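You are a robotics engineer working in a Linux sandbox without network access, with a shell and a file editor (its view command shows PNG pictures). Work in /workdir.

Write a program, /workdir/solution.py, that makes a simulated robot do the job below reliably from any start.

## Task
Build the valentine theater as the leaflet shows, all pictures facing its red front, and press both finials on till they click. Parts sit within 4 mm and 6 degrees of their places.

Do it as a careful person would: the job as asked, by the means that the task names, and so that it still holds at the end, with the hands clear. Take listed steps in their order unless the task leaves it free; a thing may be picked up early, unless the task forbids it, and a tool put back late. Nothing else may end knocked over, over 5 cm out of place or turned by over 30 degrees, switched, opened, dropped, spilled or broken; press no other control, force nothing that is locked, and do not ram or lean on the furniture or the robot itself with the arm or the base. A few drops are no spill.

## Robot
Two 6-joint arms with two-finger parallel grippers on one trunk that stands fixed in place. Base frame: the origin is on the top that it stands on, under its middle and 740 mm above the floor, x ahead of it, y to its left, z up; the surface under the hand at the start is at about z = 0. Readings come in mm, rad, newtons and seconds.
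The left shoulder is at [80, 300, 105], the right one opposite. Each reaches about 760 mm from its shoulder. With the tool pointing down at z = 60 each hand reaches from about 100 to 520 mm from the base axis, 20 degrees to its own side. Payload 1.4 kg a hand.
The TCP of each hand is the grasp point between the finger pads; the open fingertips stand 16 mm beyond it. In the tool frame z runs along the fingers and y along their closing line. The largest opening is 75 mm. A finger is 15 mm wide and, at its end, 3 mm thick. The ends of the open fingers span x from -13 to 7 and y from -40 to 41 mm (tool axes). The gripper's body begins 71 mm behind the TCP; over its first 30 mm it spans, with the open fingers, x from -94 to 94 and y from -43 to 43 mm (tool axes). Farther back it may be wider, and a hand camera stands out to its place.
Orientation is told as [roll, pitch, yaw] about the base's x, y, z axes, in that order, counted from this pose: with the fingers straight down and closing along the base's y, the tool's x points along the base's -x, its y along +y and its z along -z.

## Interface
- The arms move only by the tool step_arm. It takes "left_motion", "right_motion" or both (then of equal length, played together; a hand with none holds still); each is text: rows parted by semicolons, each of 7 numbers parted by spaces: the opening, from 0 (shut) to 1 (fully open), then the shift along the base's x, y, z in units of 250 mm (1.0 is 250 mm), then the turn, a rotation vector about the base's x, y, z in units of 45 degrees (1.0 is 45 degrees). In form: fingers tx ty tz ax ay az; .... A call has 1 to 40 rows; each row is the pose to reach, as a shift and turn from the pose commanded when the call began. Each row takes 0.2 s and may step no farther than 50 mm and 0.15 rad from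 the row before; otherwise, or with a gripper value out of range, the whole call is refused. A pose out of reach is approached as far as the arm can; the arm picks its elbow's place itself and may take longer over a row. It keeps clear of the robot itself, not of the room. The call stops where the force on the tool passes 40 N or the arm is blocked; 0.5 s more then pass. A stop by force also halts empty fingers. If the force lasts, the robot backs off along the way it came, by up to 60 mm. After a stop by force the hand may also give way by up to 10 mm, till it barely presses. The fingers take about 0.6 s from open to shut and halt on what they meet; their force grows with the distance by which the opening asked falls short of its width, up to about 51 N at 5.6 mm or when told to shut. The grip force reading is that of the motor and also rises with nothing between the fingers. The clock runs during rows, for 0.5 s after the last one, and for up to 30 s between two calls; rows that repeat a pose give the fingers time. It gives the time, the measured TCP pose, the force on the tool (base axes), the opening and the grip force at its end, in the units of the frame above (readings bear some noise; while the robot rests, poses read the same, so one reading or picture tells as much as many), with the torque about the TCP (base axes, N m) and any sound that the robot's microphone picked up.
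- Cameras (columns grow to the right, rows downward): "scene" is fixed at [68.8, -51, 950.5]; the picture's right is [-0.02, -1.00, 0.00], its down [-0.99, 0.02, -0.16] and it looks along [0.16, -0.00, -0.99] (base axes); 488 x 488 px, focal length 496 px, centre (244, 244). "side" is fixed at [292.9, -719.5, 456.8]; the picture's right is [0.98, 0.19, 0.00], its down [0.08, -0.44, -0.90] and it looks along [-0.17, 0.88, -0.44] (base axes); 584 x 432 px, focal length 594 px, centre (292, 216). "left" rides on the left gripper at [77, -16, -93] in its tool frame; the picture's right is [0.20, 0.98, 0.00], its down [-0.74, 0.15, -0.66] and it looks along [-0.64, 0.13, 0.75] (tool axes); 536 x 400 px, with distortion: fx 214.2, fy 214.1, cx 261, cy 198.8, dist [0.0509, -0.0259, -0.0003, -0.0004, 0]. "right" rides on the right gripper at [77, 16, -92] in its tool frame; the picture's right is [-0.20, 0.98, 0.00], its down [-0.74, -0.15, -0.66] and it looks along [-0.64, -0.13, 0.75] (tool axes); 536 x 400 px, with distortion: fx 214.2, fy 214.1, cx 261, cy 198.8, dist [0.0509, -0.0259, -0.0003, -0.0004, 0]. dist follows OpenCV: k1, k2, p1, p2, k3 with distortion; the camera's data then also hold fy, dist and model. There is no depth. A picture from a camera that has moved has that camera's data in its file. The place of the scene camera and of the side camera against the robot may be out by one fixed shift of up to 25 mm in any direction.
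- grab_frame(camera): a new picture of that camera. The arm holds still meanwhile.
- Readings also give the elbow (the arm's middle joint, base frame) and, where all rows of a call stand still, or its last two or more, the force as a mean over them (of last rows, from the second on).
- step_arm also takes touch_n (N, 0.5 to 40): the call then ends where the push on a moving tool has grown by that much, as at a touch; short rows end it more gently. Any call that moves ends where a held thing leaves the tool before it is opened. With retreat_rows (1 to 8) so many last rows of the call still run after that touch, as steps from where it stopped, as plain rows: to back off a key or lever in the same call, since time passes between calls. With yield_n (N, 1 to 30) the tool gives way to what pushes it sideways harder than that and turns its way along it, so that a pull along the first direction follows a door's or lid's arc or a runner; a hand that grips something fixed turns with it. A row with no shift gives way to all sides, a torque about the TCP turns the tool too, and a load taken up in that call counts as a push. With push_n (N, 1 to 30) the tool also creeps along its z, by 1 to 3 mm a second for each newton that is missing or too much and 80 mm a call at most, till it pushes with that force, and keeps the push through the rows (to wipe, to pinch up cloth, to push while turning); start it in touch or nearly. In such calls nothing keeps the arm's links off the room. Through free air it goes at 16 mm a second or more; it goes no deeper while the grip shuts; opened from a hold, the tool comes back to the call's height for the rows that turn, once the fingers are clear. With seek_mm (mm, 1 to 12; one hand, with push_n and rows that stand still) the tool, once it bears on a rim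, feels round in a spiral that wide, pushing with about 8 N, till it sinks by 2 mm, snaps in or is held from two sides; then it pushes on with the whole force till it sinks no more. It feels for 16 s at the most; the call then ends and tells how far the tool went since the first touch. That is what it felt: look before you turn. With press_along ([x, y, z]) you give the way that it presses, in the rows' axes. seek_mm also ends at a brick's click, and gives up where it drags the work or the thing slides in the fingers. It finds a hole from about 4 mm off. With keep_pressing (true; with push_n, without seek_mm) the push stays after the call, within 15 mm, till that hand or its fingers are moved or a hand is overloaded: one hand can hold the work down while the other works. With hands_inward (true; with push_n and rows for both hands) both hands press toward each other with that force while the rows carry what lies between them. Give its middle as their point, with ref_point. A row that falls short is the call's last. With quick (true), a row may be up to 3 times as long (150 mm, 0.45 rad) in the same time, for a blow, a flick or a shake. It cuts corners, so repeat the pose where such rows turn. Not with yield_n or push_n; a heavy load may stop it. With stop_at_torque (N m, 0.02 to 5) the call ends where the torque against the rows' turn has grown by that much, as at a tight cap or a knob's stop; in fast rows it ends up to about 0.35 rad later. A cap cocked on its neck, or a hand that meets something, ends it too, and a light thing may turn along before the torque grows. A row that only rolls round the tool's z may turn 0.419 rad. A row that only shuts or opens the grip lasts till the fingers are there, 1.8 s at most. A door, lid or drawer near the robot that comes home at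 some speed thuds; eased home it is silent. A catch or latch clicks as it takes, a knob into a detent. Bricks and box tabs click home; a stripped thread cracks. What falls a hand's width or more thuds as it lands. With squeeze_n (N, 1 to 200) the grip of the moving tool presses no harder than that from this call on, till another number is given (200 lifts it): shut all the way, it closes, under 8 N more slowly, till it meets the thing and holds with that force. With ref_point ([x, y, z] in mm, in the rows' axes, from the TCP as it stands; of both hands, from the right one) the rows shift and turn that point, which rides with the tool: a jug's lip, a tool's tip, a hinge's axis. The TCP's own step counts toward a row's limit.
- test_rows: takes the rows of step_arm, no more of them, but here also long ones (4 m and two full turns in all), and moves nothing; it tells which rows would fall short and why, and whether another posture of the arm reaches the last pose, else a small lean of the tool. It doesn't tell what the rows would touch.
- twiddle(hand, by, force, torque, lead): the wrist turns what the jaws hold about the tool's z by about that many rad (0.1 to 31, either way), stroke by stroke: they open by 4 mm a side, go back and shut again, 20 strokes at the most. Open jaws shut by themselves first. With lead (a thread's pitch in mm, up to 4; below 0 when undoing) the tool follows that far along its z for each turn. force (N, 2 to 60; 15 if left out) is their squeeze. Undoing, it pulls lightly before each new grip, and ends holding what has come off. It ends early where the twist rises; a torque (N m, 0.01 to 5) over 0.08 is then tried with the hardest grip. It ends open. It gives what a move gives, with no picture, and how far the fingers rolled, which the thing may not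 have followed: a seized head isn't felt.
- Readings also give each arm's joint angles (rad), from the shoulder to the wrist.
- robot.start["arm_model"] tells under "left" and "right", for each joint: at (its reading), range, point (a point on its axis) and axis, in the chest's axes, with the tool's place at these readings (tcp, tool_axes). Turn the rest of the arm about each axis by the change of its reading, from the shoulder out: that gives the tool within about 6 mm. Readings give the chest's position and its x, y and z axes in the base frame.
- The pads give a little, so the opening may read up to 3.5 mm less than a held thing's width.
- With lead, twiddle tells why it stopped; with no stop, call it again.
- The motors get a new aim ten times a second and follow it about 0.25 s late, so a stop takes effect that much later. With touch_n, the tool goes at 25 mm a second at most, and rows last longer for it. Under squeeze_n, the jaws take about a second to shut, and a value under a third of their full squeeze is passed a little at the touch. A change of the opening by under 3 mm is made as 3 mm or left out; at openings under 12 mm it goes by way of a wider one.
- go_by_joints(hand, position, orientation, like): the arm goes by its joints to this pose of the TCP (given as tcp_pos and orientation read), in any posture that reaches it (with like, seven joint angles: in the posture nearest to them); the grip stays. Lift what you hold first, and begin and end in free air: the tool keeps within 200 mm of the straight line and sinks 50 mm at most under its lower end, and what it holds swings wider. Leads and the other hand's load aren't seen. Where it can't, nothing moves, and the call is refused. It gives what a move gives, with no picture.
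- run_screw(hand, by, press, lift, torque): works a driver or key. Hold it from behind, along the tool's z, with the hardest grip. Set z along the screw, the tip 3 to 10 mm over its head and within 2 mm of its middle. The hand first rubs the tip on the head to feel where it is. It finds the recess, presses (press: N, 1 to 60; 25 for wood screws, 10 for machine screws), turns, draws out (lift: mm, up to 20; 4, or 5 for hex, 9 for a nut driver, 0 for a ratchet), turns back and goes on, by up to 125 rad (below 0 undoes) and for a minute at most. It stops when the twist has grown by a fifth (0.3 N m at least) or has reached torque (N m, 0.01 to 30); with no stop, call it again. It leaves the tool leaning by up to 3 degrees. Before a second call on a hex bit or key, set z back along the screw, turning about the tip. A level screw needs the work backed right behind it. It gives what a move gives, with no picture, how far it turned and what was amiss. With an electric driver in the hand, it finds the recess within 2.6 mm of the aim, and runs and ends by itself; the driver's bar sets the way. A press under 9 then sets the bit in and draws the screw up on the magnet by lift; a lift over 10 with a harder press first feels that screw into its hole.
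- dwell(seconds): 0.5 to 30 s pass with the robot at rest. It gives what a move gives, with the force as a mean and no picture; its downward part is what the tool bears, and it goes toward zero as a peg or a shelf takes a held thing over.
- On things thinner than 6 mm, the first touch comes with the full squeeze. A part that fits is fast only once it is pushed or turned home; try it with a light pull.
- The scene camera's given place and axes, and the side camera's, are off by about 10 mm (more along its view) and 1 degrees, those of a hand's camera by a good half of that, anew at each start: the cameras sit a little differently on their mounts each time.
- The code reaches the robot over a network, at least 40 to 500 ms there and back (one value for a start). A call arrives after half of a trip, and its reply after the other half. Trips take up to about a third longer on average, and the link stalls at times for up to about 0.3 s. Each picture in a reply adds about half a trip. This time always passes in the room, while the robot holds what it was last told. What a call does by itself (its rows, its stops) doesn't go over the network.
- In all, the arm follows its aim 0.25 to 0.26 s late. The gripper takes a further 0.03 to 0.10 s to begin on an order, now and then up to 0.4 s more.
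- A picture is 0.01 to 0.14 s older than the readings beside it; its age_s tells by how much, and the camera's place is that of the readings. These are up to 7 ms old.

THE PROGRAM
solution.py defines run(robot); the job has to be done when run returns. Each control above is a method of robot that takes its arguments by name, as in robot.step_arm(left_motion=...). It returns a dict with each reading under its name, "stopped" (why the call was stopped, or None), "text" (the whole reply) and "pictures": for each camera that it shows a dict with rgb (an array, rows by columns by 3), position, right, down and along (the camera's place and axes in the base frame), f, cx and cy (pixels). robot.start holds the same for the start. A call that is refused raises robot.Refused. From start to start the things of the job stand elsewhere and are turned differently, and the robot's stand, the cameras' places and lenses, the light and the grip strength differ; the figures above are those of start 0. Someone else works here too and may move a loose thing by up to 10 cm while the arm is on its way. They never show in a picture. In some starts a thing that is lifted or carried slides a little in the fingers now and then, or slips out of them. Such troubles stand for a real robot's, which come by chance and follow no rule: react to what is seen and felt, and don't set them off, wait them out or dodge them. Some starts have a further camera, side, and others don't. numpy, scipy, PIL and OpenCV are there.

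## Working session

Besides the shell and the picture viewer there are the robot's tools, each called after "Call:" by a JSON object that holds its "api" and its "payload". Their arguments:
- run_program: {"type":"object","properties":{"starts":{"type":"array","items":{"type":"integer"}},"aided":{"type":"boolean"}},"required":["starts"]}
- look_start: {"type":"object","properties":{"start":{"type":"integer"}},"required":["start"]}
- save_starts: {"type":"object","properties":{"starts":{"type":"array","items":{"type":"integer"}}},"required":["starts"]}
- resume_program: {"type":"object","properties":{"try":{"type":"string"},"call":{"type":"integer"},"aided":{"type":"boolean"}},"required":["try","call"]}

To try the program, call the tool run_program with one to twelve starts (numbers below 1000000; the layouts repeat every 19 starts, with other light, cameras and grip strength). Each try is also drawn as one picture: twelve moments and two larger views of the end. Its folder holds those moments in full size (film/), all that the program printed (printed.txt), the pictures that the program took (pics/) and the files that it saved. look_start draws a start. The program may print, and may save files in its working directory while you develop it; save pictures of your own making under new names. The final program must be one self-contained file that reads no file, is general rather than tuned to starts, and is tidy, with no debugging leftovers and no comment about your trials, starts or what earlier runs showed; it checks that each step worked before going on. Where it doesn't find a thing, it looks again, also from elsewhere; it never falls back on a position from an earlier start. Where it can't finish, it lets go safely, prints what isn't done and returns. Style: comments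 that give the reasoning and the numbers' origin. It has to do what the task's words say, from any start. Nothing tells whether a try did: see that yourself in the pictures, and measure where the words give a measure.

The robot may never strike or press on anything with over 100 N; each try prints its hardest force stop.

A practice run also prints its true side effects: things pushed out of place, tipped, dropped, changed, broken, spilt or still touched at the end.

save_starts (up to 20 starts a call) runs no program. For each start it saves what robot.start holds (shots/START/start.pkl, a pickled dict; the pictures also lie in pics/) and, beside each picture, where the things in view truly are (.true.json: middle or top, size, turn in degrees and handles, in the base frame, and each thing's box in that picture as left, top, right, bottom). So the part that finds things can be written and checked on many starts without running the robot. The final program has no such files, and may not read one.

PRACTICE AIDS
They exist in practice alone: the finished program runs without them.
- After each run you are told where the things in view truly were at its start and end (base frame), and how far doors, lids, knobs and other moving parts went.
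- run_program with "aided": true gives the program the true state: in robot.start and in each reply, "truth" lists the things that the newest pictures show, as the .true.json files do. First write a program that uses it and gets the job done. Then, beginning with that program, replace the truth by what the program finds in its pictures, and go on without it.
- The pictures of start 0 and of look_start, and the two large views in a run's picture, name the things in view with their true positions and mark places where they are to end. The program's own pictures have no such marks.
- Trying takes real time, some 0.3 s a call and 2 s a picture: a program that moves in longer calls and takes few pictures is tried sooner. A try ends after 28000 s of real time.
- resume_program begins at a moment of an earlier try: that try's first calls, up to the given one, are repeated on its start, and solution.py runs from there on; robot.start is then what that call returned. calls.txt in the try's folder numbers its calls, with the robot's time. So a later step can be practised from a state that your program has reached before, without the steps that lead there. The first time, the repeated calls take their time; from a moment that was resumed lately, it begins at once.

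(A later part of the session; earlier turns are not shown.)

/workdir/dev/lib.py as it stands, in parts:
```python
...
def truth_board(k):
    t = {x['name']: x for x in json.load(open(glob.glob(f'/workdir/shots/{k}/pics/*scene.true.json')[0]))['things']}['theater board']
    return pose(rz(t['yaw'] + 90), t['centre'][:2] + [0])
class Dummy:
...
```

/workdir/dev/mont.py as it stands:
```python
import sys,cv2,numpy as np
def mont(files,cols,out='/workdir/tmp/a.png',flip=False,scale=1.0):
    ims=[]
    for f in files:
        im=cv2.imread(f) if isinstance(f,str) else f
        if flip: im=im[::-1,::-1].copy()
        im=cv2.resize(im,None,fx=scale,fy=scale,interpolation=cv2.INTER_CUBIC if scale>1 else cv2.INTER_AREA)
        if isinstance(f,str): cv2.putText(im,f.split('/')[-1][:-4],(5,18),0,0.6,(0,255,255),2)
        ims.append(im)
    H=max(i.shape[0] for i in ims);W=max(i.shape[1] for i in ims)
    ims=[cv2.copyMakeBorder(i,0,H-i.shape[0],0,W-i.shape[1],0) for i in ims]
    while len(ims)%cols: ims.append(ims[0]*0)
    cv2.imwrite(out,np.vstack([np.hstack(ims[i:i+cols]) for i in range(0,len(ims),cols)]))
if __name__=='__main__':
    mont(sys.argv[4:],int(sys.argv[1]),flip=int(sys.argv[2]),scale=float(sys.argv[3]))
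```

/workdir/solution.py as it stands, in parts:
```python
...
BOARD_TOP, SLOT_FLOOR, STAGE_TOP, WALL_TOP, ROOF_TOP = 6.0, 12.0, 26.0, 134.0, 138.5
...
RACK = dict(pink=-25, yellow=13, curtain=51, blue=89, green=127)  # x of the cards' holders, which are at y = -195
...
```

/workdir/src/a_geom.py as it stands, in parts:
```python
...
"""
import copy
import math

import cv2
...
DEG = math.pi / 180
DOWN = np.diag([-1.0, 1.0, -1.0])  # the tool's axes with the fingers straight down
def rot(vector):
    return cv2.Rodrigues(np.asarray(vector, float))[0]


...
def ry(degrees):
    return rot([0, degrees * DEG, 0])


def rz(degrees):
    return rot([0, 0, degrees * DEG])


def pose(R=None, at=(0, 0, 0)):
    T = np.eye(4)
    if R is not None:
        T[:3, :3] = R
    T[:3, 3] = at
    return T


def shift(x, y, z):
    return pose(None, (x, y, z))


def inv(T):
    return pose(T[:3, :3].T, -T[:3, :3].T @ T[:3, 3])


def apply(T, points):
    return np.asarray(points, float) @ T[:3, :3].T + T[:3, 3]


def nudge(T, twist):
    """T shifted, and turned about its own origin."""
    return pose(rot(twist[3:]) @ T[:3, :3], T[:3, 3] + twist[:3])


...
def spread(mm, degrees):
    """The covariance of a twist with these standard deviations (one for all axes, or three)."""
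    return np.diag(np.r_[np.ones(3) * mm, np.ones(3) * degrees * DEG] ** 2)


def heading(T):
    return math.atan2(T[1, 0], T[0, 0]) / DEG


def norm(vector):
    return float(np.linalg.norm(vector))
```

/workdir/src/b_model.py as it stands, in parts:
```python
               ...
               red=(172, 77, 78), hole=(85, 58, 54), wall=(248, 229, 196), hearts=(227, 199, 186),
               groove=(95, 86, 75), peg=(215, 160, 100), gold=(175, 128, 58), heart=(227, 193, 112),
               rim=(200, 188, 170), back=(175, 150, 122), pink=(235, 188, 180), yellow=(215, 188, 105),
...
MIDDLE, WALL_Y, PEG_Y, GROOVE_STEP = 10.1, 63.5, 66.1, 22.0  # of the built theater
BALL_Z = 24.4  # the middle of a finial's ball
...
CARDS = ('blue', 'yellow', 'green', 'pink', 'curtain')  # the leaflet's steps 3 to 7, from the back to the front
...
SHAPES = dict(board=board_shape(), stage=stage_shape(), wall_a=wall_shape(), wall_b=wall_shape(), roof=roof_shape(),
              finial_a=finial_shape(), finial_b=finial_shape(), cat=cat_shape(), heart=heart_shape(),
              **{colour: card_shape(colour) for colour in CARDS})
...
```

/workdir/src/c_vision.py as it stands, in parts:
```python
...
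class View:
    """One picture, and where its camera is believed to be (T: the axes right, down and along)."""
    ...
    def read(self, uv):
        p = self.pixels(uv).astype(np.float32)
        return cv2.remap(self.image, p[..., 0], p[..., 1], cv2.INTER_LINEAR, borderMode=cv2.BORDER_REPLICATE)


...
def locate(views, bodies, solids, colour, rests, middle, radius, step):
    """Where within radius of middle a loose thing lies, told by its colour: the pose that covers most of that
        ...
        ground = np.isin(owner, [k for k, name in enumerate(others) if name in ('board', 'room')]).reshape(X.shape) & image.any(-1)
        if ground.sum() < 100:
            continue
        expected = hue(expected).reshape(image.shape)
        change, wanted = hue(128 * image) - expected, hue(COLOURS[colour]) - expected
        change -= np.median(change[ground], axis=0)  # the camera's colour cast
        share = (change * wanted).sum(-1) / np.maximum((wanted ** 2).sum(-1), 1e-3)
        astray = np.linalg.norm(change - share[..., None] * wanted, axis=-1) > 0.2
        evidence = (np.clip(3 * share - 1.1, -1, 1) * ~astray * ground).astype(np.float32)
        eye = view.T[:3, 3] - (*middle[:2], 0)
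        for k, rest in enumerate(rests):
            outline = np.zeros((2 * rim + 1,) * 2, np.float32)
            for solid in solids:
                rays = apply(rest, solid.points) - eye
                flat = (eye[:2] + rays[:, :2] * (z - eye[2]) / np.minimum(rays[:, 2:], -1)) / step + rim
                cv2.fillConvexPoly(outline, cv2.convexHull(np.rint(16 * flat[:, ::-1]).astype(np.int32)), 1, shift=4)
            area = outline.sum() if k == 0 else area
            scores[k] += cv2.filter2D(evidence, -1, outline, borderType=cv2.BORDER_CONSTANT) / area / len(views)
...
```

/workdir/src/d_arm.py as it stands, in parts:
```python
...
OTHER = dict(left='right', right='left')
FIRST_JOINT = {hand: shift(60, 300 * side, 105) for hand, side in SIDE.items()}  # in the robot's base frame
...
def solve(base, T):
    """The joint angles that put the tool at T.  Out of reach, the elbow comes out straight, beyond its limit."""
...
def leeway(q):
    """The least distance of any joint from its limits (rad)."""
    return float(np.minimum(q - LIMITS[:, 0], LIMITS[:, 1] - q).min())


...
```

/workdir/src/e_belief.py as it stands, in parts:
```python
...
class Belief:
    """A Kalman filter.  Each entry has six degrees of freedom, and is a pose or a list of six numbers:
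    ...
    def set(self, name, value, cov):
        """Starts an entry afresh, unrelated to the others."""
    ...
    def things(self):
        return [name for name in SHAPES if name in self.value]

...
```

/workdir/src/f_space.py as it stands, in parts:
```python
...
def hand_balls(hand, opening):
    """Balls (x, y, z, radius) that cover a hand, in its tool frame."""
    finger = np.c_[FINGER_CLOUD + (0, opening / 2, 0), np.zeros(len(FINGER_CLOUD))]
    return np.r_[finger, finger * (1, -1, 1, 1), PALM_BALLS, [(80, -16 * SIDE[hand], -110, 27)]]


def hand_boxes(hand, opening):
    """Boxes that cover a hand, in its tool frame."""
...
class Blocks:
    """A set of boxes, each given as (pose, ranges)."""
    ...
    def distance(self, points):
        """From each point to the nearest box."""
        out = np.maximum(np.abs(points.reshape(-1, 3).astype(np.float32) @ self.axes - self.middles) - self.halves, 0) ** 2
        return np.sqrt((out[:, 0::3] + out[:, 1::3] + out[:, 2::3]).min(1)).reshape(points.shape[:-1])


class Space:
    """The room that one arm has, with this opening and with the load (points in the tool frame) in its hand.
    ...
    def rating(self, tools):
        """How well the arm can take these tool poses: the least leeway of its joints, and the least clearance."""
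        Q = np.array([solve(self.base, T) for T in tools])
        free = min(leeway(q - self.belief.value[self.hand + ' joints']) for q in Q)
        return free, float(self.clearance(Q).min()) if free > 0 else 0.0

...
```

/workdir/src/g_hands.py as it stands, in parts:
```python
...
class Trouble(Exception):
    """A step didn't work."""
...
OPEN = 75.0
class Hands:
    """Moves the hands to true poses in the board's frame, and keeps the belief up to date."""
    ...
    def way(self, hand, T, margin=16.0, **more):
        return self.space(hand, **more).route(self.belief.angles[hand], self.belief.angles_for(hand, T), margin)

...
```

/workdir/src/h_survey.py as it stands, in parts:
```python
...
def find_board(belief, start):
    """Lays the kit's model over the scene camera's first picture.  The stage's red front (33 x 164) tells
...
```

View /workdir/tmp/a.png

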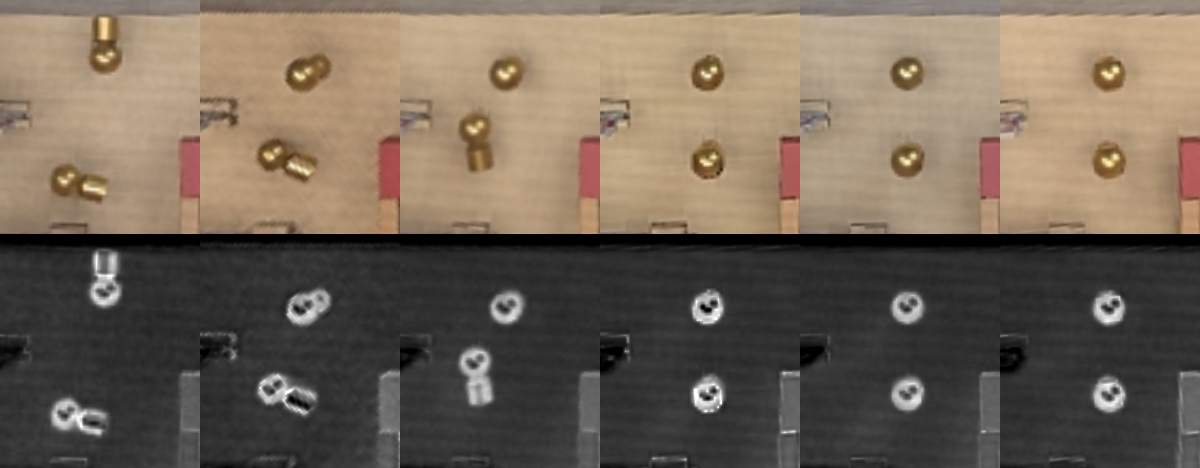

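```bash
cd /workdir && python3 - <<'E'
p='/workdir/src/b_model.py'; s=open(p).read()
s=s.replace("gold=(175, 128, 58)","gold=(165, 127, 65)")
open(p,'w').write(s)
p='/workdir/src/c_vision.py'; s=open(p).read()
s=s.replace("""        evidence = (np.clip(3 * share - 1.1, -1, 1) * ~astray * ground).astype(np.float32)
""","""        evidence = (np.clip(4 * share - 1.4, -1, 1) * ~astray * ground).astype(np.float32)
        evidence = cv2.morphologyEx(evidence, cv2.MORPH_CLOSE, np.ones((1 + 2 * int(4 / step),) * 2)) * ground  # fills glints
""")
open(p,'w').write(s)
E
python3 dev/t17.py
cat > src/j_grasps.py <<'E'

# ---------------------------------------------------------------- how to hold each part

class Grasp:
    """A way to hold a part: the tool's pose in the part's frame, what lies between the pads, and how wide the
    fingers go on and off it."""

    def __init__(self, closing, tilt, spot, width, opening, cost=0.0, squeeze=200):
        R = rz(closing) @ ry(-tilt) @ DOWN  # at closing 0 the fingers shut along y and lean toward +x
        self.T = pose(R, np.array(spot) - 5 * R[:, 2])  # the pads' middle is 5 mm past the TCP
        self.width, self.opening, self.cost, self.squeeze = width, opening, cost, squeeze


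def grasps(part):
    """The arms get a tool no higher than 170 mm unless it is tilted, so most grasps are.  Plates are held by
    their faces, near the top, the tool tilted in their plane."""
    if part.startswith('wall'):
        return [Grasp(closing, tilt, (x, 0, 108), 13, 34, abs(x) / 150) for closing in (0, 180) for tilt in range(10, 80, 10)
                for x in (-40, -20, 0, 20, 40)]
    if part in CARDS:
        return [Grasp(closing, tilt, (0, y, 98), 3, 17, abs(y) / 120) for closing in (90, -90) for tilt in range(15, 75, 8)
                for y in (-36, -18, 0, 18, 36)]
    if part == 'roof':
        return [Grasp(closing, tilt, (0, y, 17), 18, 42, abs(y) / 100) for closing in (90, -90) for tilt in range(10, 60, 8)
                for y in (-18, 0, 18)] + [Grasp(closing, tilt, (0, 0, 17), 60, OPEN, 0.4) for closing in (0, 180) for tilt in range(10, 60, 8)]
    if part == 'heart':
        return [Grasp(closing, tilt, (0, y, z), 3, 20, 0.1 * (y != 0)) for closing in (90, -90) for tilt in range(15, 95, 10)
                for y, z in ((0, 43), (-15, 46), (15, 46))]
    if part == 'cat':
        # In its slot it stands too near the roof for a finger behind it, so it has to be held by its edges there.
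        return [Grasp(closing, tilt, (0, 0, z), 22, 42, squeeze=12) for closing in (0, 180) for tilt in range(10, 100, 10) for z in (49.5,)] + [
            Grasp(closing, tilt, (0, 0, z), 3, 20) for closing in (90, -90) for tilt in range(0, 100, 15) for z in (68, 25)]
    return [Grasp(closing, tilt, (0, 0, BALL_Z), 20, 38, abs(tilt - 35) / 200) for closing in range(0, 360, 15) for tilt in range(25, 110, 10)]


def approach(T):
    """The tool's poses on its way in to T, which are also those of its way out."""
    return [shift(0, 0, 26 * share) @ T @ shift(0, 0, -18 * share) for share in (1, 0.6, 0.3, 0)]


def grade(rating):
    """From 0 (won't do) to 2 (joints and fingers have all the room that they need)."""
    free, clear = rating
    return (min(free / 0.3, 1) + min(clear / 6, 1)) * (free > 0.03 and clear > 2)


def apart(giver, first, taker, second):
    """The clearance between two hands on one part (Grasps), as one comes and the other goes."""
    def between(hand, grasp, other, holding):
        blocks = Blocks([(holding.T, ranges) for ranges in hand_boxes(other, holding.width)])
        balls = hand_balls(hand, grasp.opening)
        return min((blocks.distance(apply(grasp.T @ shift(0, 0, -back), balls[:, :3])) - 1.3 * balls[:, 3]).min() for back in (0, 20, 40))

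    return min(between(taker, second, giver, first), between(giver, first, taker, second))


class Planner:
    """Chooses hands and grasps so that a part gets from where it is to a seat."""

    def __init__(self, belief, part, seats, rise):
        self.belief, self.part, self.seats, self.rise = belief, part, seats, rise
        self.grasps, self.known = grasps(part), {}
        self.placing = {hand: np.array([self.seat_for(hand, grasp)[0] for grasp in self.grasps]) for hand in SIDE}

    def seat_for(self, hand, grasp):
        """The grade and the number of the seat that this hand reaches best with this grasp."""
        grades = []
        for seat in self.seats:
            T = seat @ grasp.T
            key = (hand, grasp.opening, *np.round(T.ravel(), 1))  # a round part's seats and grasps repeat
            if key not in self.known:
                if (hand, grasp.opening) not in self.known:
                    self.known[hand, grasp.opening] = Space(self.belief, hand, grasp.opening, without=(self.part, OTHER[hand]),
                                                            more=[(self.seats[0], box) for box in SHAPES[self.part].boxes])
                space = self.known[hand, grasp.opening]
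                high = leeway(solve(space.base, shift(0, 0, self.rise) @ T) - self.belief.value[hand + ' joints'])
                free, clear = space.rating(approach(T)) if high > 0 else (0, 0)
                self.known[key] = grade((min(free, high), clear))
            grades.append(self.known[key])
        return max(grades) - grasp.cost * (max(grades) > 0), int(np.argmax(grades))

    def picking(self, hand):
        """The grade of each grasp for taking the part from where it is."""
        spaces = {opening: Space(self.belief, hand, opening, without=[OTHER[hand]]) for opening in {g.opening for g in self.grasps}}
        tools = [self.belief.pose(self.part) @ grasp.T for grasp in self.grasps]
        return np.array([grade(spaces[g.opening].rating([*approach(T), shift(0, 0, 30) @ T])) for g, T in zip(self.grasps, tools)])

    def meeting(self, giver, first, second):
        """A pose of the part in the air at which both hands reach their grasps: its grade, and the pose."""
        belief, rng, taker = self.belief, self.belief.rng, OTHER[giver]
        bases = {hand: belief.value[hand + ' base'] for hand in SIDE}
        centre = pose(bases[giver][:3, :3], (bases['left'][:3, 3] + bases['right'][:3, 3]) / 2)
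        load = apply(inv(first.T), SHAPES[self.part].cloud)
        spaces = (Space(belief, giver, first.opening, load, without=(self.part, taker)),
                  Space(belief, taker, second.opening, without=(self.part, giver)))

        def worth(P):
            tools = [[P @ grasp.T @ shift(0, 0, -back) for back in (0, 40)] for grasp in (first, second)]
            free = min(leeway(solve(space.base, T)) for space, pair in zip(spaces, tools) for T in pair)
            if free < 0.1:
                return free - 1
            return min(free / 0.4, 1) + min(min(space.rating(pair)[1] for space, pair in zip(spaces, tools)) / 35, 1) - 1 + 0.2 * P[2, 2]

        def guess():
            R = rz(rng.uniform(-100, 10) * SIDE[giver]) @ ry(-rng.uniform(20, 100)) @ DOWN @ rz(rng.normal(0, 40))
            return centre @ pose(R, rng.normal((290, 0, 170), (50, 50, 40))) @ inv(first.T)

        score, P = max(((worth(P), P) for P in (guess() for _ in range(150))), key=lambda pair: pair[0])
        for _ in range(250):
            Q = nudge(P, np.r_[rng.normal(0, 15, 3), rng.normal(0, 0.12, 3)])
            better = worth(Q)
            if better > score:
                score, P = better, Q
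        return 2 * min(score, 1) * (score > 0.3), P

    def passing(self, giver, first, twice=True):
        """How to pass the part on from the grasp first: the grade, the other hand's grasp, and where they meet.
        If the other hand can't seat it, it holds the part for the first to take it anew."""
        taker, best = OTHER[giver], (0, None, None)
        options = [(self.placing[taker][k], g) for k, g in enumerate(self.grasps) if self.placing[taker][k] > 0 and apart(giver, first, taker, g) > 5]
        if twice:
            finals = [(self.placing[giver][k], self.grasps[k]) for k in np.argsort(-self.placing[giver])[:6]]
            options += [(0.4 * max(value * (apart(taker, g, giver, final) > 5) for value, final in finals), g)
                        for g in self.grasps if apart(giver, first, taker, g) > 5]
        for value, second in sorted(options, key=lambda option: -option[0])[:6]:
            if value > best[0]:
                score, P = self.meeting(giver, first, second)
                best = max(best, (min(value, score), second, P), key=lambda plan: plan[0])
        return best

    def first_grasp(self):
        """The hand and the grasp to pick the part up with."""
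        picking = {hand: self.picking(hand) for hand in SIDE}
        value, hand, k = max(((min(picking[hand][k], self.placing[hand][k]) + 0.1 * (picking[hand][k] + self.placing[hand][k]), hand, k)
                              for hand in SIDE for k in range(len(self.grasps)) if picking[hand][k] > 0 and self.placing[hand][k] > 0), default=(0, None, 0))
        best = value, hand, self.grasps[k]
        for twice in (False, True):
            options = sorted(((picking[hand][k] - g.cost / 2, hand, k) for hand in SIDE for k, g in enumerate(self.grasps) if picking[hand][k] > 0), reverse=True)
            for value, hand, k in options[:25]:
                if best[0] < 0.9:
                    best = max(best, (0.6 * min(value, self.passing(hand, self.grasps[k], twice)[0]), hand, self.grasps[k]), key=lambda plan: plan[0])
            if best[0] > 0:
                return best
        raise Trouble(f'no hand can bring the {self.part} to its place')
E
cat > dev/dry.py <<'E'
exec(open('/workdir/dev/lib.py').read())
def setup(k):
    st=pickle.load(open(f'/workdir/shots/{k}/start.pkl','rb'))
    b=Belief(); H=Hands(Dummy(st),b); o=find_board(b,st); TB=truth_board(k)
    for h in SIDE: b.value[h+' base']=inv(TB)@FIRST_JOINT[h]@pose(rot((0,-0.02,0)),(0,0,-1.6))
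    v=View('scene camera',st['pictures']['scene']); v.T=b.pose(v.name)
    FR=[shift(0,0,6)]+[pose(rz(a)@ry(84.4),(0,0,6+9.6))@shift(0,0,-17) for a in range(0,360,15)]
    T,s=locate([v],b.bodies,SHAPES['roof'].solids,'red',[pose(rz(a),(0,0,6)) for a in range(-90,90,3)],(-88,200),170,3); b.set('roof',T,spread(1,1))
    for name in ('finial_a','finial_b'):
        T,s=locate([v],b.bodies,SHAPES[name].solids,'gold',FR,(-100,-125),150,2); b.set(name,T,spread(3,5))
    return b
SEATS=dict(wall_a=[pose(rz(180),(MIDDLE,-WALL_Y,12))],wall_b=[shift(MIDDLE,WALL_Y,12)],
  **{c:[shift(MIDDLE+22*(2-i),0,26)] for i,c in enumerate(CARDS)},roof=[pose(rz(a),(MIDDLE,0,134)) for a in (0,180)],
  finial_a=[pose(rz(a),(MIDDLE,PEG_Y,138.5)) for a in range(0,360,15)],finial_b=[pose(rz(a),(MIDDLE,-PEG_Y,138.5)) for a in range(0,360,15)],
  cat=[shift(-70,-30,12)],heart=[shift(MIDDLE,0,138.5)])
def desc(g):
    z=g.T[:3,2]; return 'hd%d t%d at%s'%(round(math.atan2(-g.T[0,1],g.T[1,1])/DEG),round(math.acos(-z[2])/DEG),(g.T[:3,3]+5*z).round().astype(int))
if __name__=='__main__':
  for k in map(int,sys.argv[1:]):
    b=setup(k); print('start',k)
    for part,seats in SEATS.items():
        t=time.time(); P=Planner(b,part,seats,125 if part in CARDS else 35)
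        try:
            v,h,g=P.first_grasp(); d=P.seat_for(h,g)[0]
            print('  ',part,'lying' if b.pose(part)[2,2]<0.5 else '','%.2f'%v,h,desc(g),'direct %.2f'%d,end=' ')
            if d<=0:
                v,g2,M=P.passing(h,g); print('-> %.2f'%v,desc(g2),'place %.2f'%P.seat_for(OTHER[h],g2)[0],M[:3,3].round(),'up %.2f'%M[2,2],end=' ')
        except Trouble as e: print('  ',e,{h:(P.picking(h).max(),P.placing[h].max()) for h in SIDE},end=' ')
        print('%.1fs'%(time.time()-t))
        b.value[part]=seats[0]
E
python3 dev/dry.py 0 2 8
```

```text
0 roof 0.89 [0. 0.] 2 | 1.02 [ 0.  1. -0.] lying 83 | 0.99 [-1. -1. -0.] lying 84 | 0.4s
1 roof 0.84 [-2.  2.] 0 | 1.04 [ 1. -2. -0.] lying 83 | 0.59 [1. 0. 0.] up 0 | 0.4s
2 roof 0.83 [ 2.83 -0.54] 0 | 0.60 [2. 0. 0.] up 0 | 0.47 [1. 1. 0.] up 0 | 0.4s
3 roof 0.83 [0. 3.] 2 | 0.62 [1. 0. 0.] up 0 | 0.52 [1. 0. 0.] up 0 | 0.4s
4 roof 0.47 [-3.  0.] 2 | 1.06 [ 0.  0. -0.] lying 83 | 0.52 [-1.  0.  0.] up 0 | 0.4s
5 roof 0.58 [0. 0.] 2 | 0.58 [1. 0. 0.] up 0 | 0.47 [1. 0. 0.] up 0 | 0.4s
6 roof 0.89 [0. 0.] 2 | 0.95 [-1. -1. -0.] lying 83 | 0.55 [-1.  0.  0.] up 0 | 0.4s
7 roof 0.84 [0. 2.] -2 | 0.95 [-1.  0. -0.] lying 83 | 0.54 [1. 0. 0.] up 0 | 0.4s
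8 roof 0.89 [0. 0.] 2 | 0.71 [-1. -1. -0.] lying 83 | 0.52 [1. 0. 0.] up 0 | 0.4s
9 roof 0.89 [0. 0.] -2 | 0.97 [ 1.  0. -0.] lying 83 | 0.49 [1. 0. 0.] up 0 | 0.3s
10 roof 0.69 [0. 3.] 2 | 0.87 [ 0.  1. -0.] lying 83 | 0.54 [ 1. -2.  0.] up 0 | 0.4s
11 roof 0.87 [0. 0.] -2 | 0.67 [1. 0. 0.] up 0 | 0.55 [1. 0. 0.] up 0 | 0.4s
12 roof 0.89 [0. 0.] -2 | 0.58 [-1.  0.  0.] up 0 | 0.48 [1. 0. 0.] up 0 | 0.3s
13 roof 0.90 [0. 0.] -2 | 0.63 [-1.  0.  0.] up 0 | 0.58 [1. 0. 0.] up 0 | 0.3s
14 roof 0.83 [0. 0.] 2 | 0.67 [1. 0. 0.] up 0 | 0.54 [1. 0. 0.] up 0 | 0.4s
15 roof 0.92 [0. 0.] 2 | 0.67 [1. 0. 0.] up 0 | 0.57 [1. 0. 0.] up 0 | 0.4s
16 roof 0.89 [0. 0.] -2 | 0.72 [-1.  0.  0.] up 0 | 0.61 [1. 0. 0.] up 0 | 0.3s
17 roof 0.84 [0. 0.] 2 | 0.61 [1. 0. 0.] up 0 | 0.52 [ 1. -2.  0.] up 0 | 0.4s
18 roof 0.90 [0. 0.] -2 | 0.63 [1. 0. 0.] up 0 | 0.56 [1. 0. 0.] up 0 | 0.3s
start 0
   wall_a  1.12 right hd0 t70 at[  0   0 108] direct -0.00 -> 1.87 hd180 t50 at[ 20   0 108] place 1.87 [  46. -101.  150.] up 0.98 0.5s
   wall_b  2.40 left hd0 t60 at[  0   0 108] direct 2.00 0.1s
   blue  2.05 right hd90 t47 at[ 0 36 98] direct 1.70 0.1s
   yellow  1.93 right hd90 t47 at[ 0  0 98] direct 1.61 0.1s
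   green  1.97 right hd90 t39 at[ 0  0 98] direct 1.67 0.1s
   pink  2.05 right hd90 t39 at[ 0 18 98] direct 1.69 0.1s
   curtain  2.14 right hd90 t39 at[ 0  0 98] direct 1.89 0.1s
   no hand can bring the roof to its place {'left': (np.float64(-0.0), np.float64(-0.0)), 'right': (np.float64(-0.0), np.float64(-0.0))} 0.1s
   no hand can bring the finial_a to its place {'left': (np.float64(0.0), np.float64(2.0)), 'right': (np.float64(0.0), np.float64(2.0))} 0.4s
   no hand can bring the finial_b to its place {'left': (np.float64(-0.0), np.float64(2.0)), 'right': (np.float64(-0.0), np.float64(2.0))} 0.3s
   no hand can bring the cat to its place {'left': (np.float64(2.0), np.float64(2.0)), 'right': (np.float64(2.0), np.float64(2.0))} 0.4s
   heart  2.40 left hd-90 t55 at[ 0  0 43] direct 2.00 0.1s
start 2
   no hand can bring the wall_a to its place {'left': (np.float64(2.0), np.float64(2.0)), 'right': (np.float64(-0.0), np.float64(-0.0))} 1.1s
   wall_b  2.40 left hd0 t70 at[  0   0 108] direct 2.00 0.0s
   blue  1.52 right hd90 t47 at[  0 -36  98] direct 1.20 0.1s
   yellow  1.13 right hd90 t47 at[  0 -18  98] direct 0.84 0.1s
   green  1.52 right hd90 t47 at[  0 -36  98] direct 1.20 0.1s
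   no hand can bring the pink to its place {'left': (np.float64(1.7039099328089082), np.float64(-0.0)), 'right': (np.float64(2.0), np.float64(-0.0))} 1.1s
   curtain  1.24 right hd90 t47 at[  0 -36  98] direct 0.95 0.1s
   no hand can bring the roof to its place {'left': (np.float64(-0.0), np.float64(-0.0)), 'right': (np.float64(-0.0), np.float64(-0.0))} 0.1s
   finial_a  2.31 left hd45 t35 at[ 0  0 24] direct 2.00 0.2s
   finial_b  2.40 right hd180 t35 at[ 0  0 24] direct 2.00 0.3s
   cat  2.01 left hd0 t50 at[ 0  0 50] direct 2.00 0.1s
   heart  2.40 right hd90 t55 at[ 0  0 43] direct 2.00 0.0s
start 8
   wall_a  1.12 right hd0 t70 at[  0   0 108] direct -0.00 -> 1.87 hd180 t50 at[ 20   0 108] place 1.87 [-43.  21. 123.] up 1.00 0.5s
   wall_b  2.40 right hd0 t70 at[  0   0 108] direct 2.00 0.1s
   blue  1.36 right hd90 t47 at[ 0 36 98] direct 1.28 0.1s
   yellow  1.42 right hd90 t47 at[ 0 18 98] direct 1.17 0.1s
   green  1.44 right hd90 t47 at[ 0 36 98] direct 1.30 0.1s
   pink  1.58 right hd90 t47 at[ 0 36 98] direct 1.31 0.1s
   curtain  1.66 right hd90 t39 at[ 0 18 98] direct 1.38 0.1s
   no hand can bring the roof to its place {'left': (np.float64(-0.0), np.float64(-0.0)), 'right': (np.float64(-0.0), np.float64(-0.0))} 0.1s
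   no hand can bring the finial_a to its place {'left': (np.float64(-0.0), np.float64(2.0)), 'right': (np.float64(-0.0), np.float64(2.0))} 0.3s
   finial_b  2.40 right hd-15 t35 at[ 0  0 24] direct 2.00 0.3s
   no hand can bring the cat to its place {'left': (np.float64(2.0), np.float64(2.0)), 'right': (np.float64(1.8077749411265054), np.float64(2.0))} 0.5s
   heart  2.40 left hd-90 t55 at[ 0  0 43] direct 2.00 0.1s
```

```bash
cd /workdir && python3 - <<'E'
p='/workdir/src/j_grasps.py'; s=open(p).read()
a=s.index("class Grasp:"); b=s.index("def approach(T)")
s=s[:a]+'''class Grasp:
    """A way to hold a part: the tool's pose in the part's frame, what lies between the pads, and how wide the
    fingers go on and off it.  The spot comes to lie past the TCP by deep; the pads' middle is at 5 mm."""

    def __init__(self, closing, tilt, spot, width, opening, cost=0.0, squeeze=200, deep=5):
        R = rz(closing) @ ry(-tilt) @ DOWN  # at closing 0 the fingers shut along y and lean toward +x
        self.T = pose(R, np.array(spot) - deep * R[:, 2])
        self.width, self.opening, self.cost, self.squeeze = width, opening, cost, squeeze


def grasps(part):
    """The arms get a tool no higher than 170 mm unless it is tilted, so most grasps are.  Plates are held by
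    their faces, near the top, the tool tilted in their plane.  Those from below serve only to pass a part on."""
    along_x, along_y = (90, -90), (0, 180)
    if part.startswith('wall'):
        return ([Grasp(c, tilt, (x, 0, 106), 13, 34, abs(x) / 150 + abs(tilt - 45) / 200) for c in along_y for tilt in range(10, 80, 10)
                 for x in (-40, -20, 0, 20, 40)]
                + [Grasp(c, tilt, (0, 0, 16), 13, 34) for c in along_y for tilt in (140, 180, 220)])
    if part in CARDS:
        return [Grasp(c, tilt, (0, y, 98), 3, 15, abs(y) / 100) for c in along_x for tilt in range(20, 75, 5) for y in range(-45, 46, 15)]
    if part == 'roof':
        return ([Grasp(c, tilt, (0, y, 20), 18, 42, abs(y) / 100) for c in along_x for tilt in range(10, 70, 6) for y in (-18, 0, 18)]
                + [Grasp(c, tilt, (0, 0, 20), 60, OPEN, 0.4) for c in along_y for tilt in range(10, 70, 6)])
    if part == 'heart':
        return [Grasp(c, tilt, (0, y, z), 3, 20, 0.1 * (y != 0)) for c in along_x for tilt in range(15, 95, 10)
                for y, z in ((0, 43), (-15, 46), (15, 46))]
    if part == 'cat':
        # In its slot it stands too near the roof for a finger behind it, so it has to be held by its edges there.
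        return ([Grasp(c, tilt, (0, 0, z), 22, 42, squeeze=12) for c in along_y for tilt in range(10, 100, 5) for z in (36, 49.5, 68)]
                + [Grasp(c, tilt, (0, 0, z), 3, 16, deep=8) for c in along_x for tilt, z in ((0, 70), (20, 70), (40, 70), (60, 70), (90, 10), (135, 8), (180, 8))])
    return [Grasp(c, tilt, (0, 0, BALL_Z), 20, 36, abs(tilt - 35) / 200, deep=9) for c in range(0, 360, 15) for tilt in range(25, 120, 10)]


'''+s[b:]
open(p,'w').write(s)
E
python3 dev/dry.py 0 2 8
```

```text
start 0
   wall_a  1.07 left hd0 t50 at[  0   0 106] direct -0.00 -> 1.79 hd180 t60 at[ 20   0 106] place 1.79 [ -7.  66. 135.] up 1.00 0.6s
   wall_b  2.37 left hd0 t50 at[  0   0 106] direct 1.98 0.1s
   blue  2.01 right hd90 t45 at[ 0 30 98] direct 1.67 0.2s
   yellow  2.01 right hd90 t45 at[ 0 15 98] direct 1.66 0.2s
   green  1.99 right hd90 t40 at[ 0 15 98] direct 1.72 0.2s
   pink  2.09 right hd90 t40 at[ 0 15 98] direct 1.82 0.2s
   curtain  2.18 right hd90 t40 at[ 0 15 98] direct 1.82 0.2s
   roof  1.86 right hd90 t40 at[ 0  0 20] direct 1.55 0.1s
   finial_a lying 1.77 right hd0 t95 at[-4  0 24] direct 1.70 0.3s
   no hand can bring the finial_b to its place {'left': (np.float64(-0.0), np.float64(2.0)), 'right': (np.float64(-0.0), np.float64(2.0))} 0.4s
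   cat  0.48 right hd0 t35 at[ 0  0 68] direct 0.00 -> 0.80 hd-90 t90 at[ 0  3 10] place -0.00 [ 93.  75. 221.] up 0.97 5.4s
   heart  2.40 left hd-90 t55 at[ 0  0 43] direct 2.00 0.0s
start 2
   wall_a  0.47 left hd0 t50 at[  0   0 106] direct -0.00 -> 0.79 hd0 t140 at[ 0  0 16] place -0.00 [  56. -187.  311.] up 0.49 5.4s
   wall_b  2.37 left hd0 t50 at[  0   0 106] direct 1.98 0.0s
   blue  1.26 right hd90 t45 at[  0 -30  98] direct 0.97 0.1s
   yellow  1.79 right hd90 t55 at[ 0  0 98] direct 1.46 0.1s
   green  1.67 right hd90 t50 at[  0 -15  98] direct 1.35 0.1s
   pink  1.79 right hd90 t55 at[ 0  0 98] direct 1.46 0.1s
   curtain  1.79 right hd90 t55 at[ 0  0 98] direct 1.46 0.1s
   roof  1.54 left hd0 t52 at[ 0  0 20] direct 1.25 0.1s
   finial_a  2.21 left hd30 t35 at[-2 -1 28] direct 2.00 0.3s
   finial_b  2.40 right hd180 t35 at[ 2  0 28] direct 2.00 0.3s
   cat  2.40 left hd0 t45 at[ 0  0 68] direct 2.00 0.1s
   heart  2.40 right hd90 t55 at[ 0  0 43] direct 2.00 0.0s
start 8
   wall_a  1.07 right hd0 t50 at[  0   0 106] direct -0.00 -> 1.79 hd180 t60 at[ 20   0 106] place 1.79 [-93. 105.  78.] up 1.00 0.5s
   wall_b  2.37 left hd0 t50 at[  0   0 106] direct 1.98 0.1s
   blue  0.73 left hd-90 t60 at[ 0 45 98] direct 0.00 -> 1.22 hd90 t45 at[ 0  0 98] place 1.22 [133. -18. 131.] up 0.96 1.0s
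   yellow  1.49 right hd90 t50 at[ 0 30 98] direct 1.26 0.1s
   green  1.30 right hd90 t40 at[ 0 30 98] direct 1.11 0.1s
   pink  1.60 right hd90 t45 at[ 0 30 98] direct 1.48 0.1s
   curtain  1.71 right hd90 t40 at[ 0 30 98] direct 1.42 0.1s
   roof  1.86 right hd90 t40 at[ 0  0 20] direct 1.55 0.1s
   no hand can bring the finial_a to its place {'left': (np.float64(-0.0), np.float64(2.0)), 'right': (np.float64(-0.0), np.float64(2.0))} 0.3s
   finial_b  2.40 right hd-15 t35 at[-2  1 28] direct 2.00 0.2s
   cat  0.48 left hd-90 t60 at[ 0  3 72] direct -0.00 -> 0.80 hd90 t90 at[ 0 -3 10] place -0.00 [ 26. -18. 221.] up 0.94 2.0s
   heart  2.40 left hd-90 t55 at[ 0  0 43] direct 2.00 0.0s
```

```bash
cd /workdir && cat > dev/t19.py <<'E'
exec(open('/workdir/dev/dry.py').read().split("if __name__")[0])
for k,part,hs in ((8,'blue',['right']),(0,'cat',SIDE),(8,'cat',SIDE),(5,'cat',SIDE)):
    b=setup(k); print(k,{h:b.value[h+' base'][:3,3].round() for h in SIDE})
    for p,s in SEATS.items():
        if p==part: break
        b.value[p]=s[0]
    P=Planner(b,part,SEATS[part],125 if part in CARDS else 35)
    for h in hs:
      for i,g in enumerate(P.grasps):
        d=desc(g)
        if part=='cat' and not (d.startswith('hd0') and '68' in d and int(d.split()[1][1:]) in (30,35,40,45,55)): continue
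        if part=='blue' and not (d.startswith('hd90') and '30 98' in d and '-30' not in d and int(d.split()[1][1:]) in (35,40,45,50,55)): continue
        sp=Space(b,h,g.opening,without=[OTHER[h]]); T=b.pose(part)@g.T
        print('  ',h,d,'pick',np.round(sp.rating(approach(T)),2),solve(sp.base,T),'place %.2f'%P.placing[h][i])
E
python3 dev/t19.py; python3 - <<'E'
exec(open('/workdir/dev/lib.py').read())
for k in range(19): T=truth_board(k); print(k,T[:2,3],round(heading(T)),end='; ')
E
```

```text
8 {'left': array([-285.,  360.,  103.]), 'right': array([-285., -240.,  103.])}
   right hd90 t35 at[ 0 30 98] pick [0.05 5.76] [ 0.03  0.42  1.43  1.3  -0.61 -1.53] place -0.00
   right hd90 t40 at[ 0 30 98] pick [0.04 5.76] [-0.01  0.42  1.44  1.3  -0.7  -1.58] place -0.00
   right hd90 t45 at[ 0 30 98] pick [0.03 5.76] [-0.04  0.44  1.45  1.32 -0.78 -1.63] place 1.05
   right hd90 t50 at[ 0 30 98] pick [0.   5.76] [-0.08  0.46  1.46  1.34 -0.87 -1.69] place 1.47
   right hd90 t55 at[ 0 30 98] pick [-0.04  0.  ] [-0.11  0.48  1.46  1.37 -0.95 -1.75] place 0.00
0 {'left': array([-235.,  310.,  103.]), 'right': array([-235., -290.,  103.])}
   left hd0 t30 at[ 0  0 68] pick [-0.24  0.  ] [-1.39  1.15  0.24  1.65 -0.49 -1.37] place 0.00
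   left hd0 t35 at[ 0  0 68] pick [-0.24  0.  ] [-1.42  1.16  0.24  1.64 -0.58 -1.39] place 0.00
   left hd0 t40 at[ 0  0 68] pick [-0.24  0.  ] [-1.45  1.1   0.37  1.57 -0.67 -1.41] place 1.73
   left hd0 t45 at[ 0  0 68] pick [-0.24  0.  ] [-1.48  1.05  0.51  1.49 -0.76 -1.44] place 2.00
   left hd0 t55 at[ 0  0 68] pick [-0.24  0.  ] [-1.53  1.01  0.65  1.42 -0.94 -1.5 ] place 0.00
   right hd0 t30 at[ 0  0 68] pick [0.37 9.4 ] [ 0.85 -0.65  2.47  0.98  0.37  0.79] place 0.00
   right hd0 t35 at[ 0  0 68] pick [0.37 7.61] [ 0.94 -0.71  2.51  0.97  0.47  0.85] place 0.00
   right hd0 t40 at[ 0  0 68] pick [ 0.35 -1.62] [ 1.04 -0.75  2.55  0.96  0.57  0.92] place 1.73
   right hd0 t45 at[ 0  0 68] pick [  0.32 -11.23] [ 1.14 -0.78  2.58  0.96  0.68  1.  ] place 2.00
   right hd0 t55 at[ 0  0 68] pick [ 0.24 -8.9 ] [ 1.36 -0.79  2.64  1.01  0.91  1.23] place 1.44
8 {'left': array([-285.,  360.,  103.]), 'right': array([-285., -240.,  103.])}
   left hd0 t30 at[ 0  0 68] pick [-0.24  0.  ] [-1.32  1.19  0.24  1.57 -0.49 -1.29] place 0.00
   left hd0 t35 at[ 0  0 68] pick [-0.24  0.  ] [-1.35  1.2   0.24  1.55 -0.57 -1.3 ] place 0.00
   left hd0 t40 at[ 0  0 68] pick [-0.24  0.  ] [-1.37  1.21  0.24  1.54 -0.66 -1.32] place 1.73
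   left hd0 t45 at[ 0  0 68] pick [-0.24  0.  ] [-1.39  1.22  0.24  1.52 -0.75 -1.33] place 2.00
   left hd0 t55 at[ 0  0 68] pick [-0.24  0.  ] [-1.44  1.24  0.24  1.48 -0.93 -1.35] place 2.00
   right hd0 t30 at[ 0  0 68] pick [  0.42 -23.1 ] [ 0.36 -0.63  2.48  0.82  0.17  0.32] place 0.00
   right hd0 t35 at[ 0  0 68] pick [  0.36 -23.1 ] [ 0.4  -0.73  2.54  0.77  0.22  0.34] place 0.00
   right hd0 t40 at[ 0  0 68] pick [  0.3 -27. ] [ 0.44 -0.82  2.6   0.73  0.27  0.36] place 1.73
   right hd0 t45 at[ 0  0 68] pick [  0.24 -27.  ] [ 0.5  -0.91  2.66  0.69  0.34  0.37] place 2.00
   right hd0 t55 at[ 0  0 68] pick [  0.08 -27.  ] [ 0.64 -1.1   2.78  0.63  0.5   0.41] place 2.00
5 {'left': array([-285.,  160.,  103.]), 'right': array([-285., -440.,  103.])}
   left hd0 t30 at[ 0  0 68] pick [0.39 9.4 ] [-1.19  0.35  1.61  0.98 -0.46 -1.14] place 0.00
   left hd0 t35 at[ 0  0 68] pick [0.43 9.4 ] [-1.22  0.33  1.66  0.93 -0.55 -1.16] place 0.00
   left hd0 t40 at[ 0  0 68] pick [0.48 9.4 ] [-1.26  0.31  1.71  0.88 -0.64 -1.18] place 1.73
   left hd0 t45 at[ 0  0 68] pick [0.52 9.4 ] [-1.3   0.3   1.76  0.84 -0.73 -1.2 ] place 2.00
   left hd0 t55 at[ 0  0 68] pick [0.6  5.53] [-1.37  0.29  1.84  0.74 -0.91 -1.23] place 2.00
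   right hd0 t30 at[ 0  0 68] pick [0.5 9.4] [1.07 0.01 2.01 0.85 0.44 1.01] place 0.00
   right hd0 t35 at[ 0  0 68] pick [0.55 9.4 ] [ 1.11 -0.02  2.06  0.8   0.52  1.03] place 0.00
   right hd0 t40 at[ 0  0 68] pick [0.59 9.4 ] [ 1.16 -0.04  2.11  0.75  0.61  1.06] place 1.73
   right hd0 t45 at[ 0  0 68] pick [0.63 9.4 ] [ 1.2  -0.06  2.16  0.71  0.7   1.08] place 2.00
   right hd0 t55 at[ 0  0 68] pick [0.63 9.4 ] [ 1.29 -0.07  2.25  0.61  0.89  1.12] place 2.00
0 [295. -10.] 0; 1 [345.  40.] 0; 2 [414. 138.] -45; 3 [295.  40.] 0; 4 [345.  90.] 0; 5 [345. 140.] 0; 6 [295. -60.] 0; 7 [345.  40.] 0; 8 [345. -60.] 0; 9 [345.  40.] 0; 10 [345.  40.] 0; 11 [345.  90.] 0; 12 [345.  40.] 0; 13 [295. -10.] 0; 14 [345.  90.] 0; 15 [345.  40.] 0; 16 [295. -10.] 0; 17 [345.  40.] 0; 18 [295. -10.] 0; 
```

```bash
cd /workdir && cp src/j_grasps.py dev/old_handover.py && python3 - <<'E'
p='/workdir/src/j_grasps.py'; s=open(p).read()
a=s.index("def grasps(part):")
s=s[:a]+'''def grasps(part):
    """The arms get a tool no higher than 170 mm unless it is tilted, so most grasps are.  Plates are held by
    their faces, near the top, the tool tilted in their plane."""
    along_x, along_y = (90, -90), (0, 180)
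    if part.startswith('wall'):
        return [Grasp(c, tilt, (x, 0, 106), 13, 34, abs(x) / 100 + abs(tilt - 40) / 200) for c in along_y for tilt in range(10, 80, 10)
                for x in (-20, 0, 20)]
    if part in CARDS:
        return [Grasp(c, tilt, (0, y, 98), 3, 15, abs(y) / 100) for c in along_x for tilt in range(20, 75, 5) for y in range(-45, 46, 15)]
    if part == 'roof':
        return ([Grasp(c, tilt, (0, y, 20), 18, 42, abs(y) / 100) for c in along_x for tilt in range(10, 60, 6) for y in (-18, 0, 18)]
                + [Grasp(c, tilt, (0, 0, 20), 60, OPEN, 0.4) for c in along_y for tilt in range(10, 60, 6)])
    if part == 'heart':
        return [Grasp(c, tilt, (0, y, z), 3, 20, 0.1 * (y != 0) + abs(tilt - 40) / 300) for c in along_x for tilt in range(15, 95, 10)
                for y, z in ((0, 43), (-15, 46), (15, 46))]
    if part == 'cat':
        # In its slot it stands too near the roof for a finger behind it, so it has to be held by its edges there.
        return ([Grasp(c, tilt, (0, 0, z), 22, 42, squeeze=12) for c in along_y for tilt in range(35, 80, 5) for z in (49.5, 68)]
                + [Grasp(c, tilt, (0, 0, 64), 3, 18) for c in along_x for tilt in range(-10, 70, 10)])
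    # Held at the fingers' ends, or these would meet the board beside a finial that lies.
    return [Grasp(c, tilt, (0, 0, BALL_Z), 20, 36, abs(abs(tilt) - 35) / 200, deep=9) for c in range(0, 360, 15)
            for tilt in (*range(25, 110, 10), -95)]


def from_above(T):
    """The tool's poses on its way down to T, and up from it."""
    return [shift(0, 0, z) @ T for z in (26, 13, 0)]


def withdrawal(T):
    """The tool's poses on its way off a seated part."""
    return [shift(0, 0, 24 * share) @ T @ shift(0, 0, -20 * share) for share in (0, 0.3, 0.6, 1)]


def lying(degrees):
    """A finial on its side, its ball toward this heading and its middle over the origin."""
    return pose(rz(degrees) @ ry(84.4), (0, 0, BOARD_TOP + 9.6)) @ shift(0, 0, -17)


class Planner:
    """Chooses hands and grasps so that a part gets to one of its seats, which it enters from rise mm above."""

    def __init__(self, belief, part, seats, rise):
        self.belief, self.part, self.grasps = belief, part, grasps(part)
        self.spaces, self.known = {}, {}
        self.seats, self.rise = seats, rise
        self.seating = {hand: np.array([self.best_seat(hand, grasp)[0] for grasp in self.grasps]) for hand in SIDE}

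    def grade(self, hand, grasp, tools, top):
        """From 0 (won't do) to 2 (joints and fingers have all the room that they need); top need only be reached."""
        key = (hand, grasp.opening, len(tools), *np.round(top.ravel(), 1))  # a round part's seats and grasps repeat
        if key not in self.known:
            if key[:2] not in self.spaces:
                self.spaces[key[:2]] = Space(self.belief, hand, grasp.opening, without=(self.part, OTHER[hand]))
            space = self.spaces[key[:2]]
            high = leeway(solve(space.base, top) - self.belief.value[hand + ' joints'])
            free, clear = space.rating(tools) if high > 0 else (0, 0)
            self.known[key] = (min(free / 0.3, high / 0.3, 1) + min(clear / 8, 1)) * (free > 0 and clear > 2)
        return self.known[key]

    def best_seat(self, hand, grasp):
        """The grade of the seat that this hand reaches best with this grasp, and its number."""
        grades = [self.grade(hand, grasp, withdrawal(seat @ grasp.T), shift(0, 0, self.rise) @ seat @ grasp.T) for seat in self.seats]
        return max(grades), int(np.argmax(grades))

    def best(self, P, grades):
        """The best (worth, hand, grasp) for reaching the part at P, among grasps that have these other grades."""
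        plans = [(0, None, None)]
        for hand in SIDE:
            for k in np.flatnonzero(grades[hand]):
                grasp, tools = self.grasps[k], from_above(P @ self.grasps[k].T)
                pair = self.grade(hand, grasp, tools, tools[0]), grades[hand][k]
                if pair[0] > 0:
                    plans.append((1 + min(pair) + 0.2 * max(pair) - grasp.cost, hand, grasp))
        return max(plans, key=lambda plan: plan[0])

    def rests(self):
        """Other places where the part could be put down for a while."""
        belief, rng, now = self.belief, self.belief.rng, self.belief.pose(self.part)
        others = Blocks([(belief.pose(name), ranges) for name in belief.things() if name not in ('room', 'board', self.part)
                         for ranges in SHAPES[name].boxes] + [(np.eye(4), ranges) for ranges in SHAPES['board'].boxes[1:]])
        if self.part in ('cat', 'heart'):
            yield from (shift(x, y, BOARD_TOP) for x in RACK.values() for y in (-150, -240))
        for _ in range(3000 * self.part.startswith(('wall', 'finial', 'roof'))):
            turn = rng.uniform(0, 360)
            P = shift(*rng.uniform((-150, -290), (150, 290)), 0) @ (lying(turn) if 'finial' in self.part else pose(rz(turn), (0, 0, BOARD_TOP)))
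            cloud = apply(P, SHAPES[self.part].cloud)
            if (np.abs(cloud[:, :2]) < (152, 292)).all() and others.distance(cloud).min() > 14 and norm(P[:2, 3] - now[:2, 3]) < 330:
                yield P

    def plan(self):
        """The hand and grasp to pick the part up with, and where to put it down and take it anew if no grasp
        serves both where it is and at its seat."""
        now = self.belief.pose(self.part)
        worth, hand, grasp = self.best(now, self.seating)
        if worth > 0:
            return hand, grasp, None
        tools = [from_above(now @ grasp.T) for grasp in self.grasps]
        picking = {hand: np.array([self.grade(hand, g, way, way[0]) for g, way in zip(self.grasps, tools)]) for hand in SIDE}
        best = (0,)
        for rest in itertools.islice(self.rests(), 150):
            first = self.best(rest, picking)
            if first[0] > best[0]:
                best = max(best, (min(first[0], self.best(rest, self.seating)[0]), *first[1:], rest), key=lambda plan: plan[0])
        if best[0] == 0:
            raise Trouble(f'no hand can bring the {self.part} to its place')
        return best[1:]
'''
open(p,'w').write(s)
p='/workdir/src/a_geom.py'; s=open(p).read()
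s=s.replace("import copy\n","import copy\nimport itertools\n")
open(p,'w').write(s)
p='/workdir/dev/dry.py'; s=open(p).read()
s=s[:s.index("if __name__")]+'''if __name__=='__main__':
  for k in map(int,sys.argv[1:]):
    b=setup(k); print('start',k)
    for part,seats in SEATS.items():
        print('  ',part,'lying' if b.pose(part)[2,2]<0.5 else '',end=' ')
        for stage in range(2):
          t=time.time(); P=Planner(b,part,seats,122 if part in CARDS else 28)
          try:
            h,g,rest=P.plan(); T=b.pose(part)@g.T; w=from_above(T)
            print(h,desc(g),'pick %.2f'%P.grade(h,g,w,w[0]),end=' ')
            if rest is None: print('seat %.2f'%P.best_seat(h,g)[0],end=' '); break
            w=from_above(rest@g.T); print('rest %.2f'%P.grade(h,g,w,w[0]),rest[:2,3].round(),round(heading(rest)),'%.1fs ->'%(time.time()-t),end=' '); b.value[part]=rest
          except Trouble as e: print('FAIL',e,end=' '); break
        print('%.1fs'%(time.time()-t))
        b.value[part]=seats[0]
'''
open(p,'w').write(s)
E
python3 dev/dry.py 0 1 2 3 4 5 6 7 8 9 10 > tmp/dry.txt; grep -c . tmp/dry.txt; grep -E "start|FAIL|rest|pick 0|seat 0|lying" tmp/dry.txt
```

```text
143
start 0
   wall_a  left hd0 t40 at[  0   0 106] pick 2.00 rest 2.00 [115.   7.] -89 0.4s -> right hd180 t40 at[  0   0 106] pick 2.00 seat 2.00 0.0s
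   finial_a lying right hd0 t95 at[-4  0 24] pick 1.34 seat 2.00 0.6s
   finial_b lying FAIL no hand can bring the finial_b to its place 0.7s
   cat  right hd90 t20 at[ 0  0 64] pick 2.00 rest 2.00 [ -25. -150.] 0 0.2s -> left hd0 t45 at[ 0  0 68] pick 2.00 seat 1.93 0.0s
start 1
   wall_a  left hd0 t40 at[  0   0 106] pick 2.00 rest 2.00 [-127.   98.] -80 0.4s -> right hd180 t40 at[  0   0 106] pick 2.00 seat 2.00 0.0s
   finial_a lying FAIL no hand can bring the finial_a to its place 0.6s
start 2
   wall_a  FAIL no hand can bring the wall_a to its place 0.4s
start 3
   wall_a  left hd0 t40 at[  0   0 106] pick 2.00 rest 2.00 [117. -16.] -90 0.4s -> right hd180 t40 at[  0   0 106] pick 2.00 seat 2.00 0.0s
start 4
   wall_a  left hd0 t40 at[  0   0 106] pick 2.00 rest 2.00 [-123.   21.] -98 0.5s -> right hd180 t40 at[  0   0 106] pick 2.00 seat 2.00 0.0s
   blue  left hd-90 t50 at[ 0 30 98] pick 1.53 seat 0.40 0.1s
   finial_a lying right hd0 t95 at[-4  0 24] pick 1.34 seat 2.00 0.6s
start 5
   wall_a  left hd0 t40 at[  0   0 106] pick 2.00 rest 2.00 [-125.  -39.] -87 0.3s -> right hd180 t40 at[  0   0 106] pick 2.00 seat 2.00 0.0s
   blue  FAIL no hand can bring the blue to its place 0.1s
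start 6
   wall_a  left hd0 t40 at[  0   0 106] pick 2.00 rest 2.00 [106.  15.] -91 0.5s -> right hd180 t40 at[  0   0 106] pick 2.00 seat 2.00 0.0s
   finial_a lying FAIL no hand can bring the finial_a to its place 0.7s
   cat  right hd90 t10 at[ 0  0 64] pick 1.79 rest 1.99 [  51. -240.] 0 0.1s -> right hd0 t45 at[ 0  0 68] pick 2.00 seat 1.93 0.0s
start 7
   wall_a  left hd0 t40 at[  0   0 106] pick 2.00 rest 2.00 [117. -16.] -90 0.5s -> right hd180 t40 at[  0   0 106] pick 2.00 seat 2.00 0.0s
   finial_a lying right hd180 t95 at[-4  0 24] pick 1.35 rest 0.92 [-127.  141.] 4 1.0s -> left hd0 t85 at[-4  0 25] pick 1.47 seat 1.92 0.6s
start 8
   wall_a  left hd0 t40 at[  0   0 106] pick 2.00 rest 2.00 [106.  15.] -91 0.4s -> right hd180 t40 at[  0   0 106] pick 2.00 seat 2.00 0.0s
   finial_a lying FAIL no hand can bring the finial_a to its place 0.7s
   cat  right hd90 t20 at[ 0  0 64] pick 1.99 rest 2.00 [ -25. -150.] 0 0.2s -> right hd0 t45 at[ 0  0 68] pick 2.00 seat 1.93 0.0s
start 9
   wall_a  left hd0 t40 at[  0   0 106] pick 2.00 rest 2.00 [117. -16.] -90 0.4s -> right hd180 t40 at[  0   0 106] pick 2.00 seat 2.00 0.0s
   finial_a lying FAIL no hand can bring the finial_a to its place 0.8s
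start 10
   wall_a  left hd0 t40 at[  0   0 106] pick 2.00 rest 2.00 [-123.   21.] -98 0.4s -> right hd180 t40 at[  0   0 106] pick 2.00 seat 2.00 0.0s
   finial_a lying right hd0 t85 at[-4  0 25] pick 1.47 seat 2.00 0.6s
```

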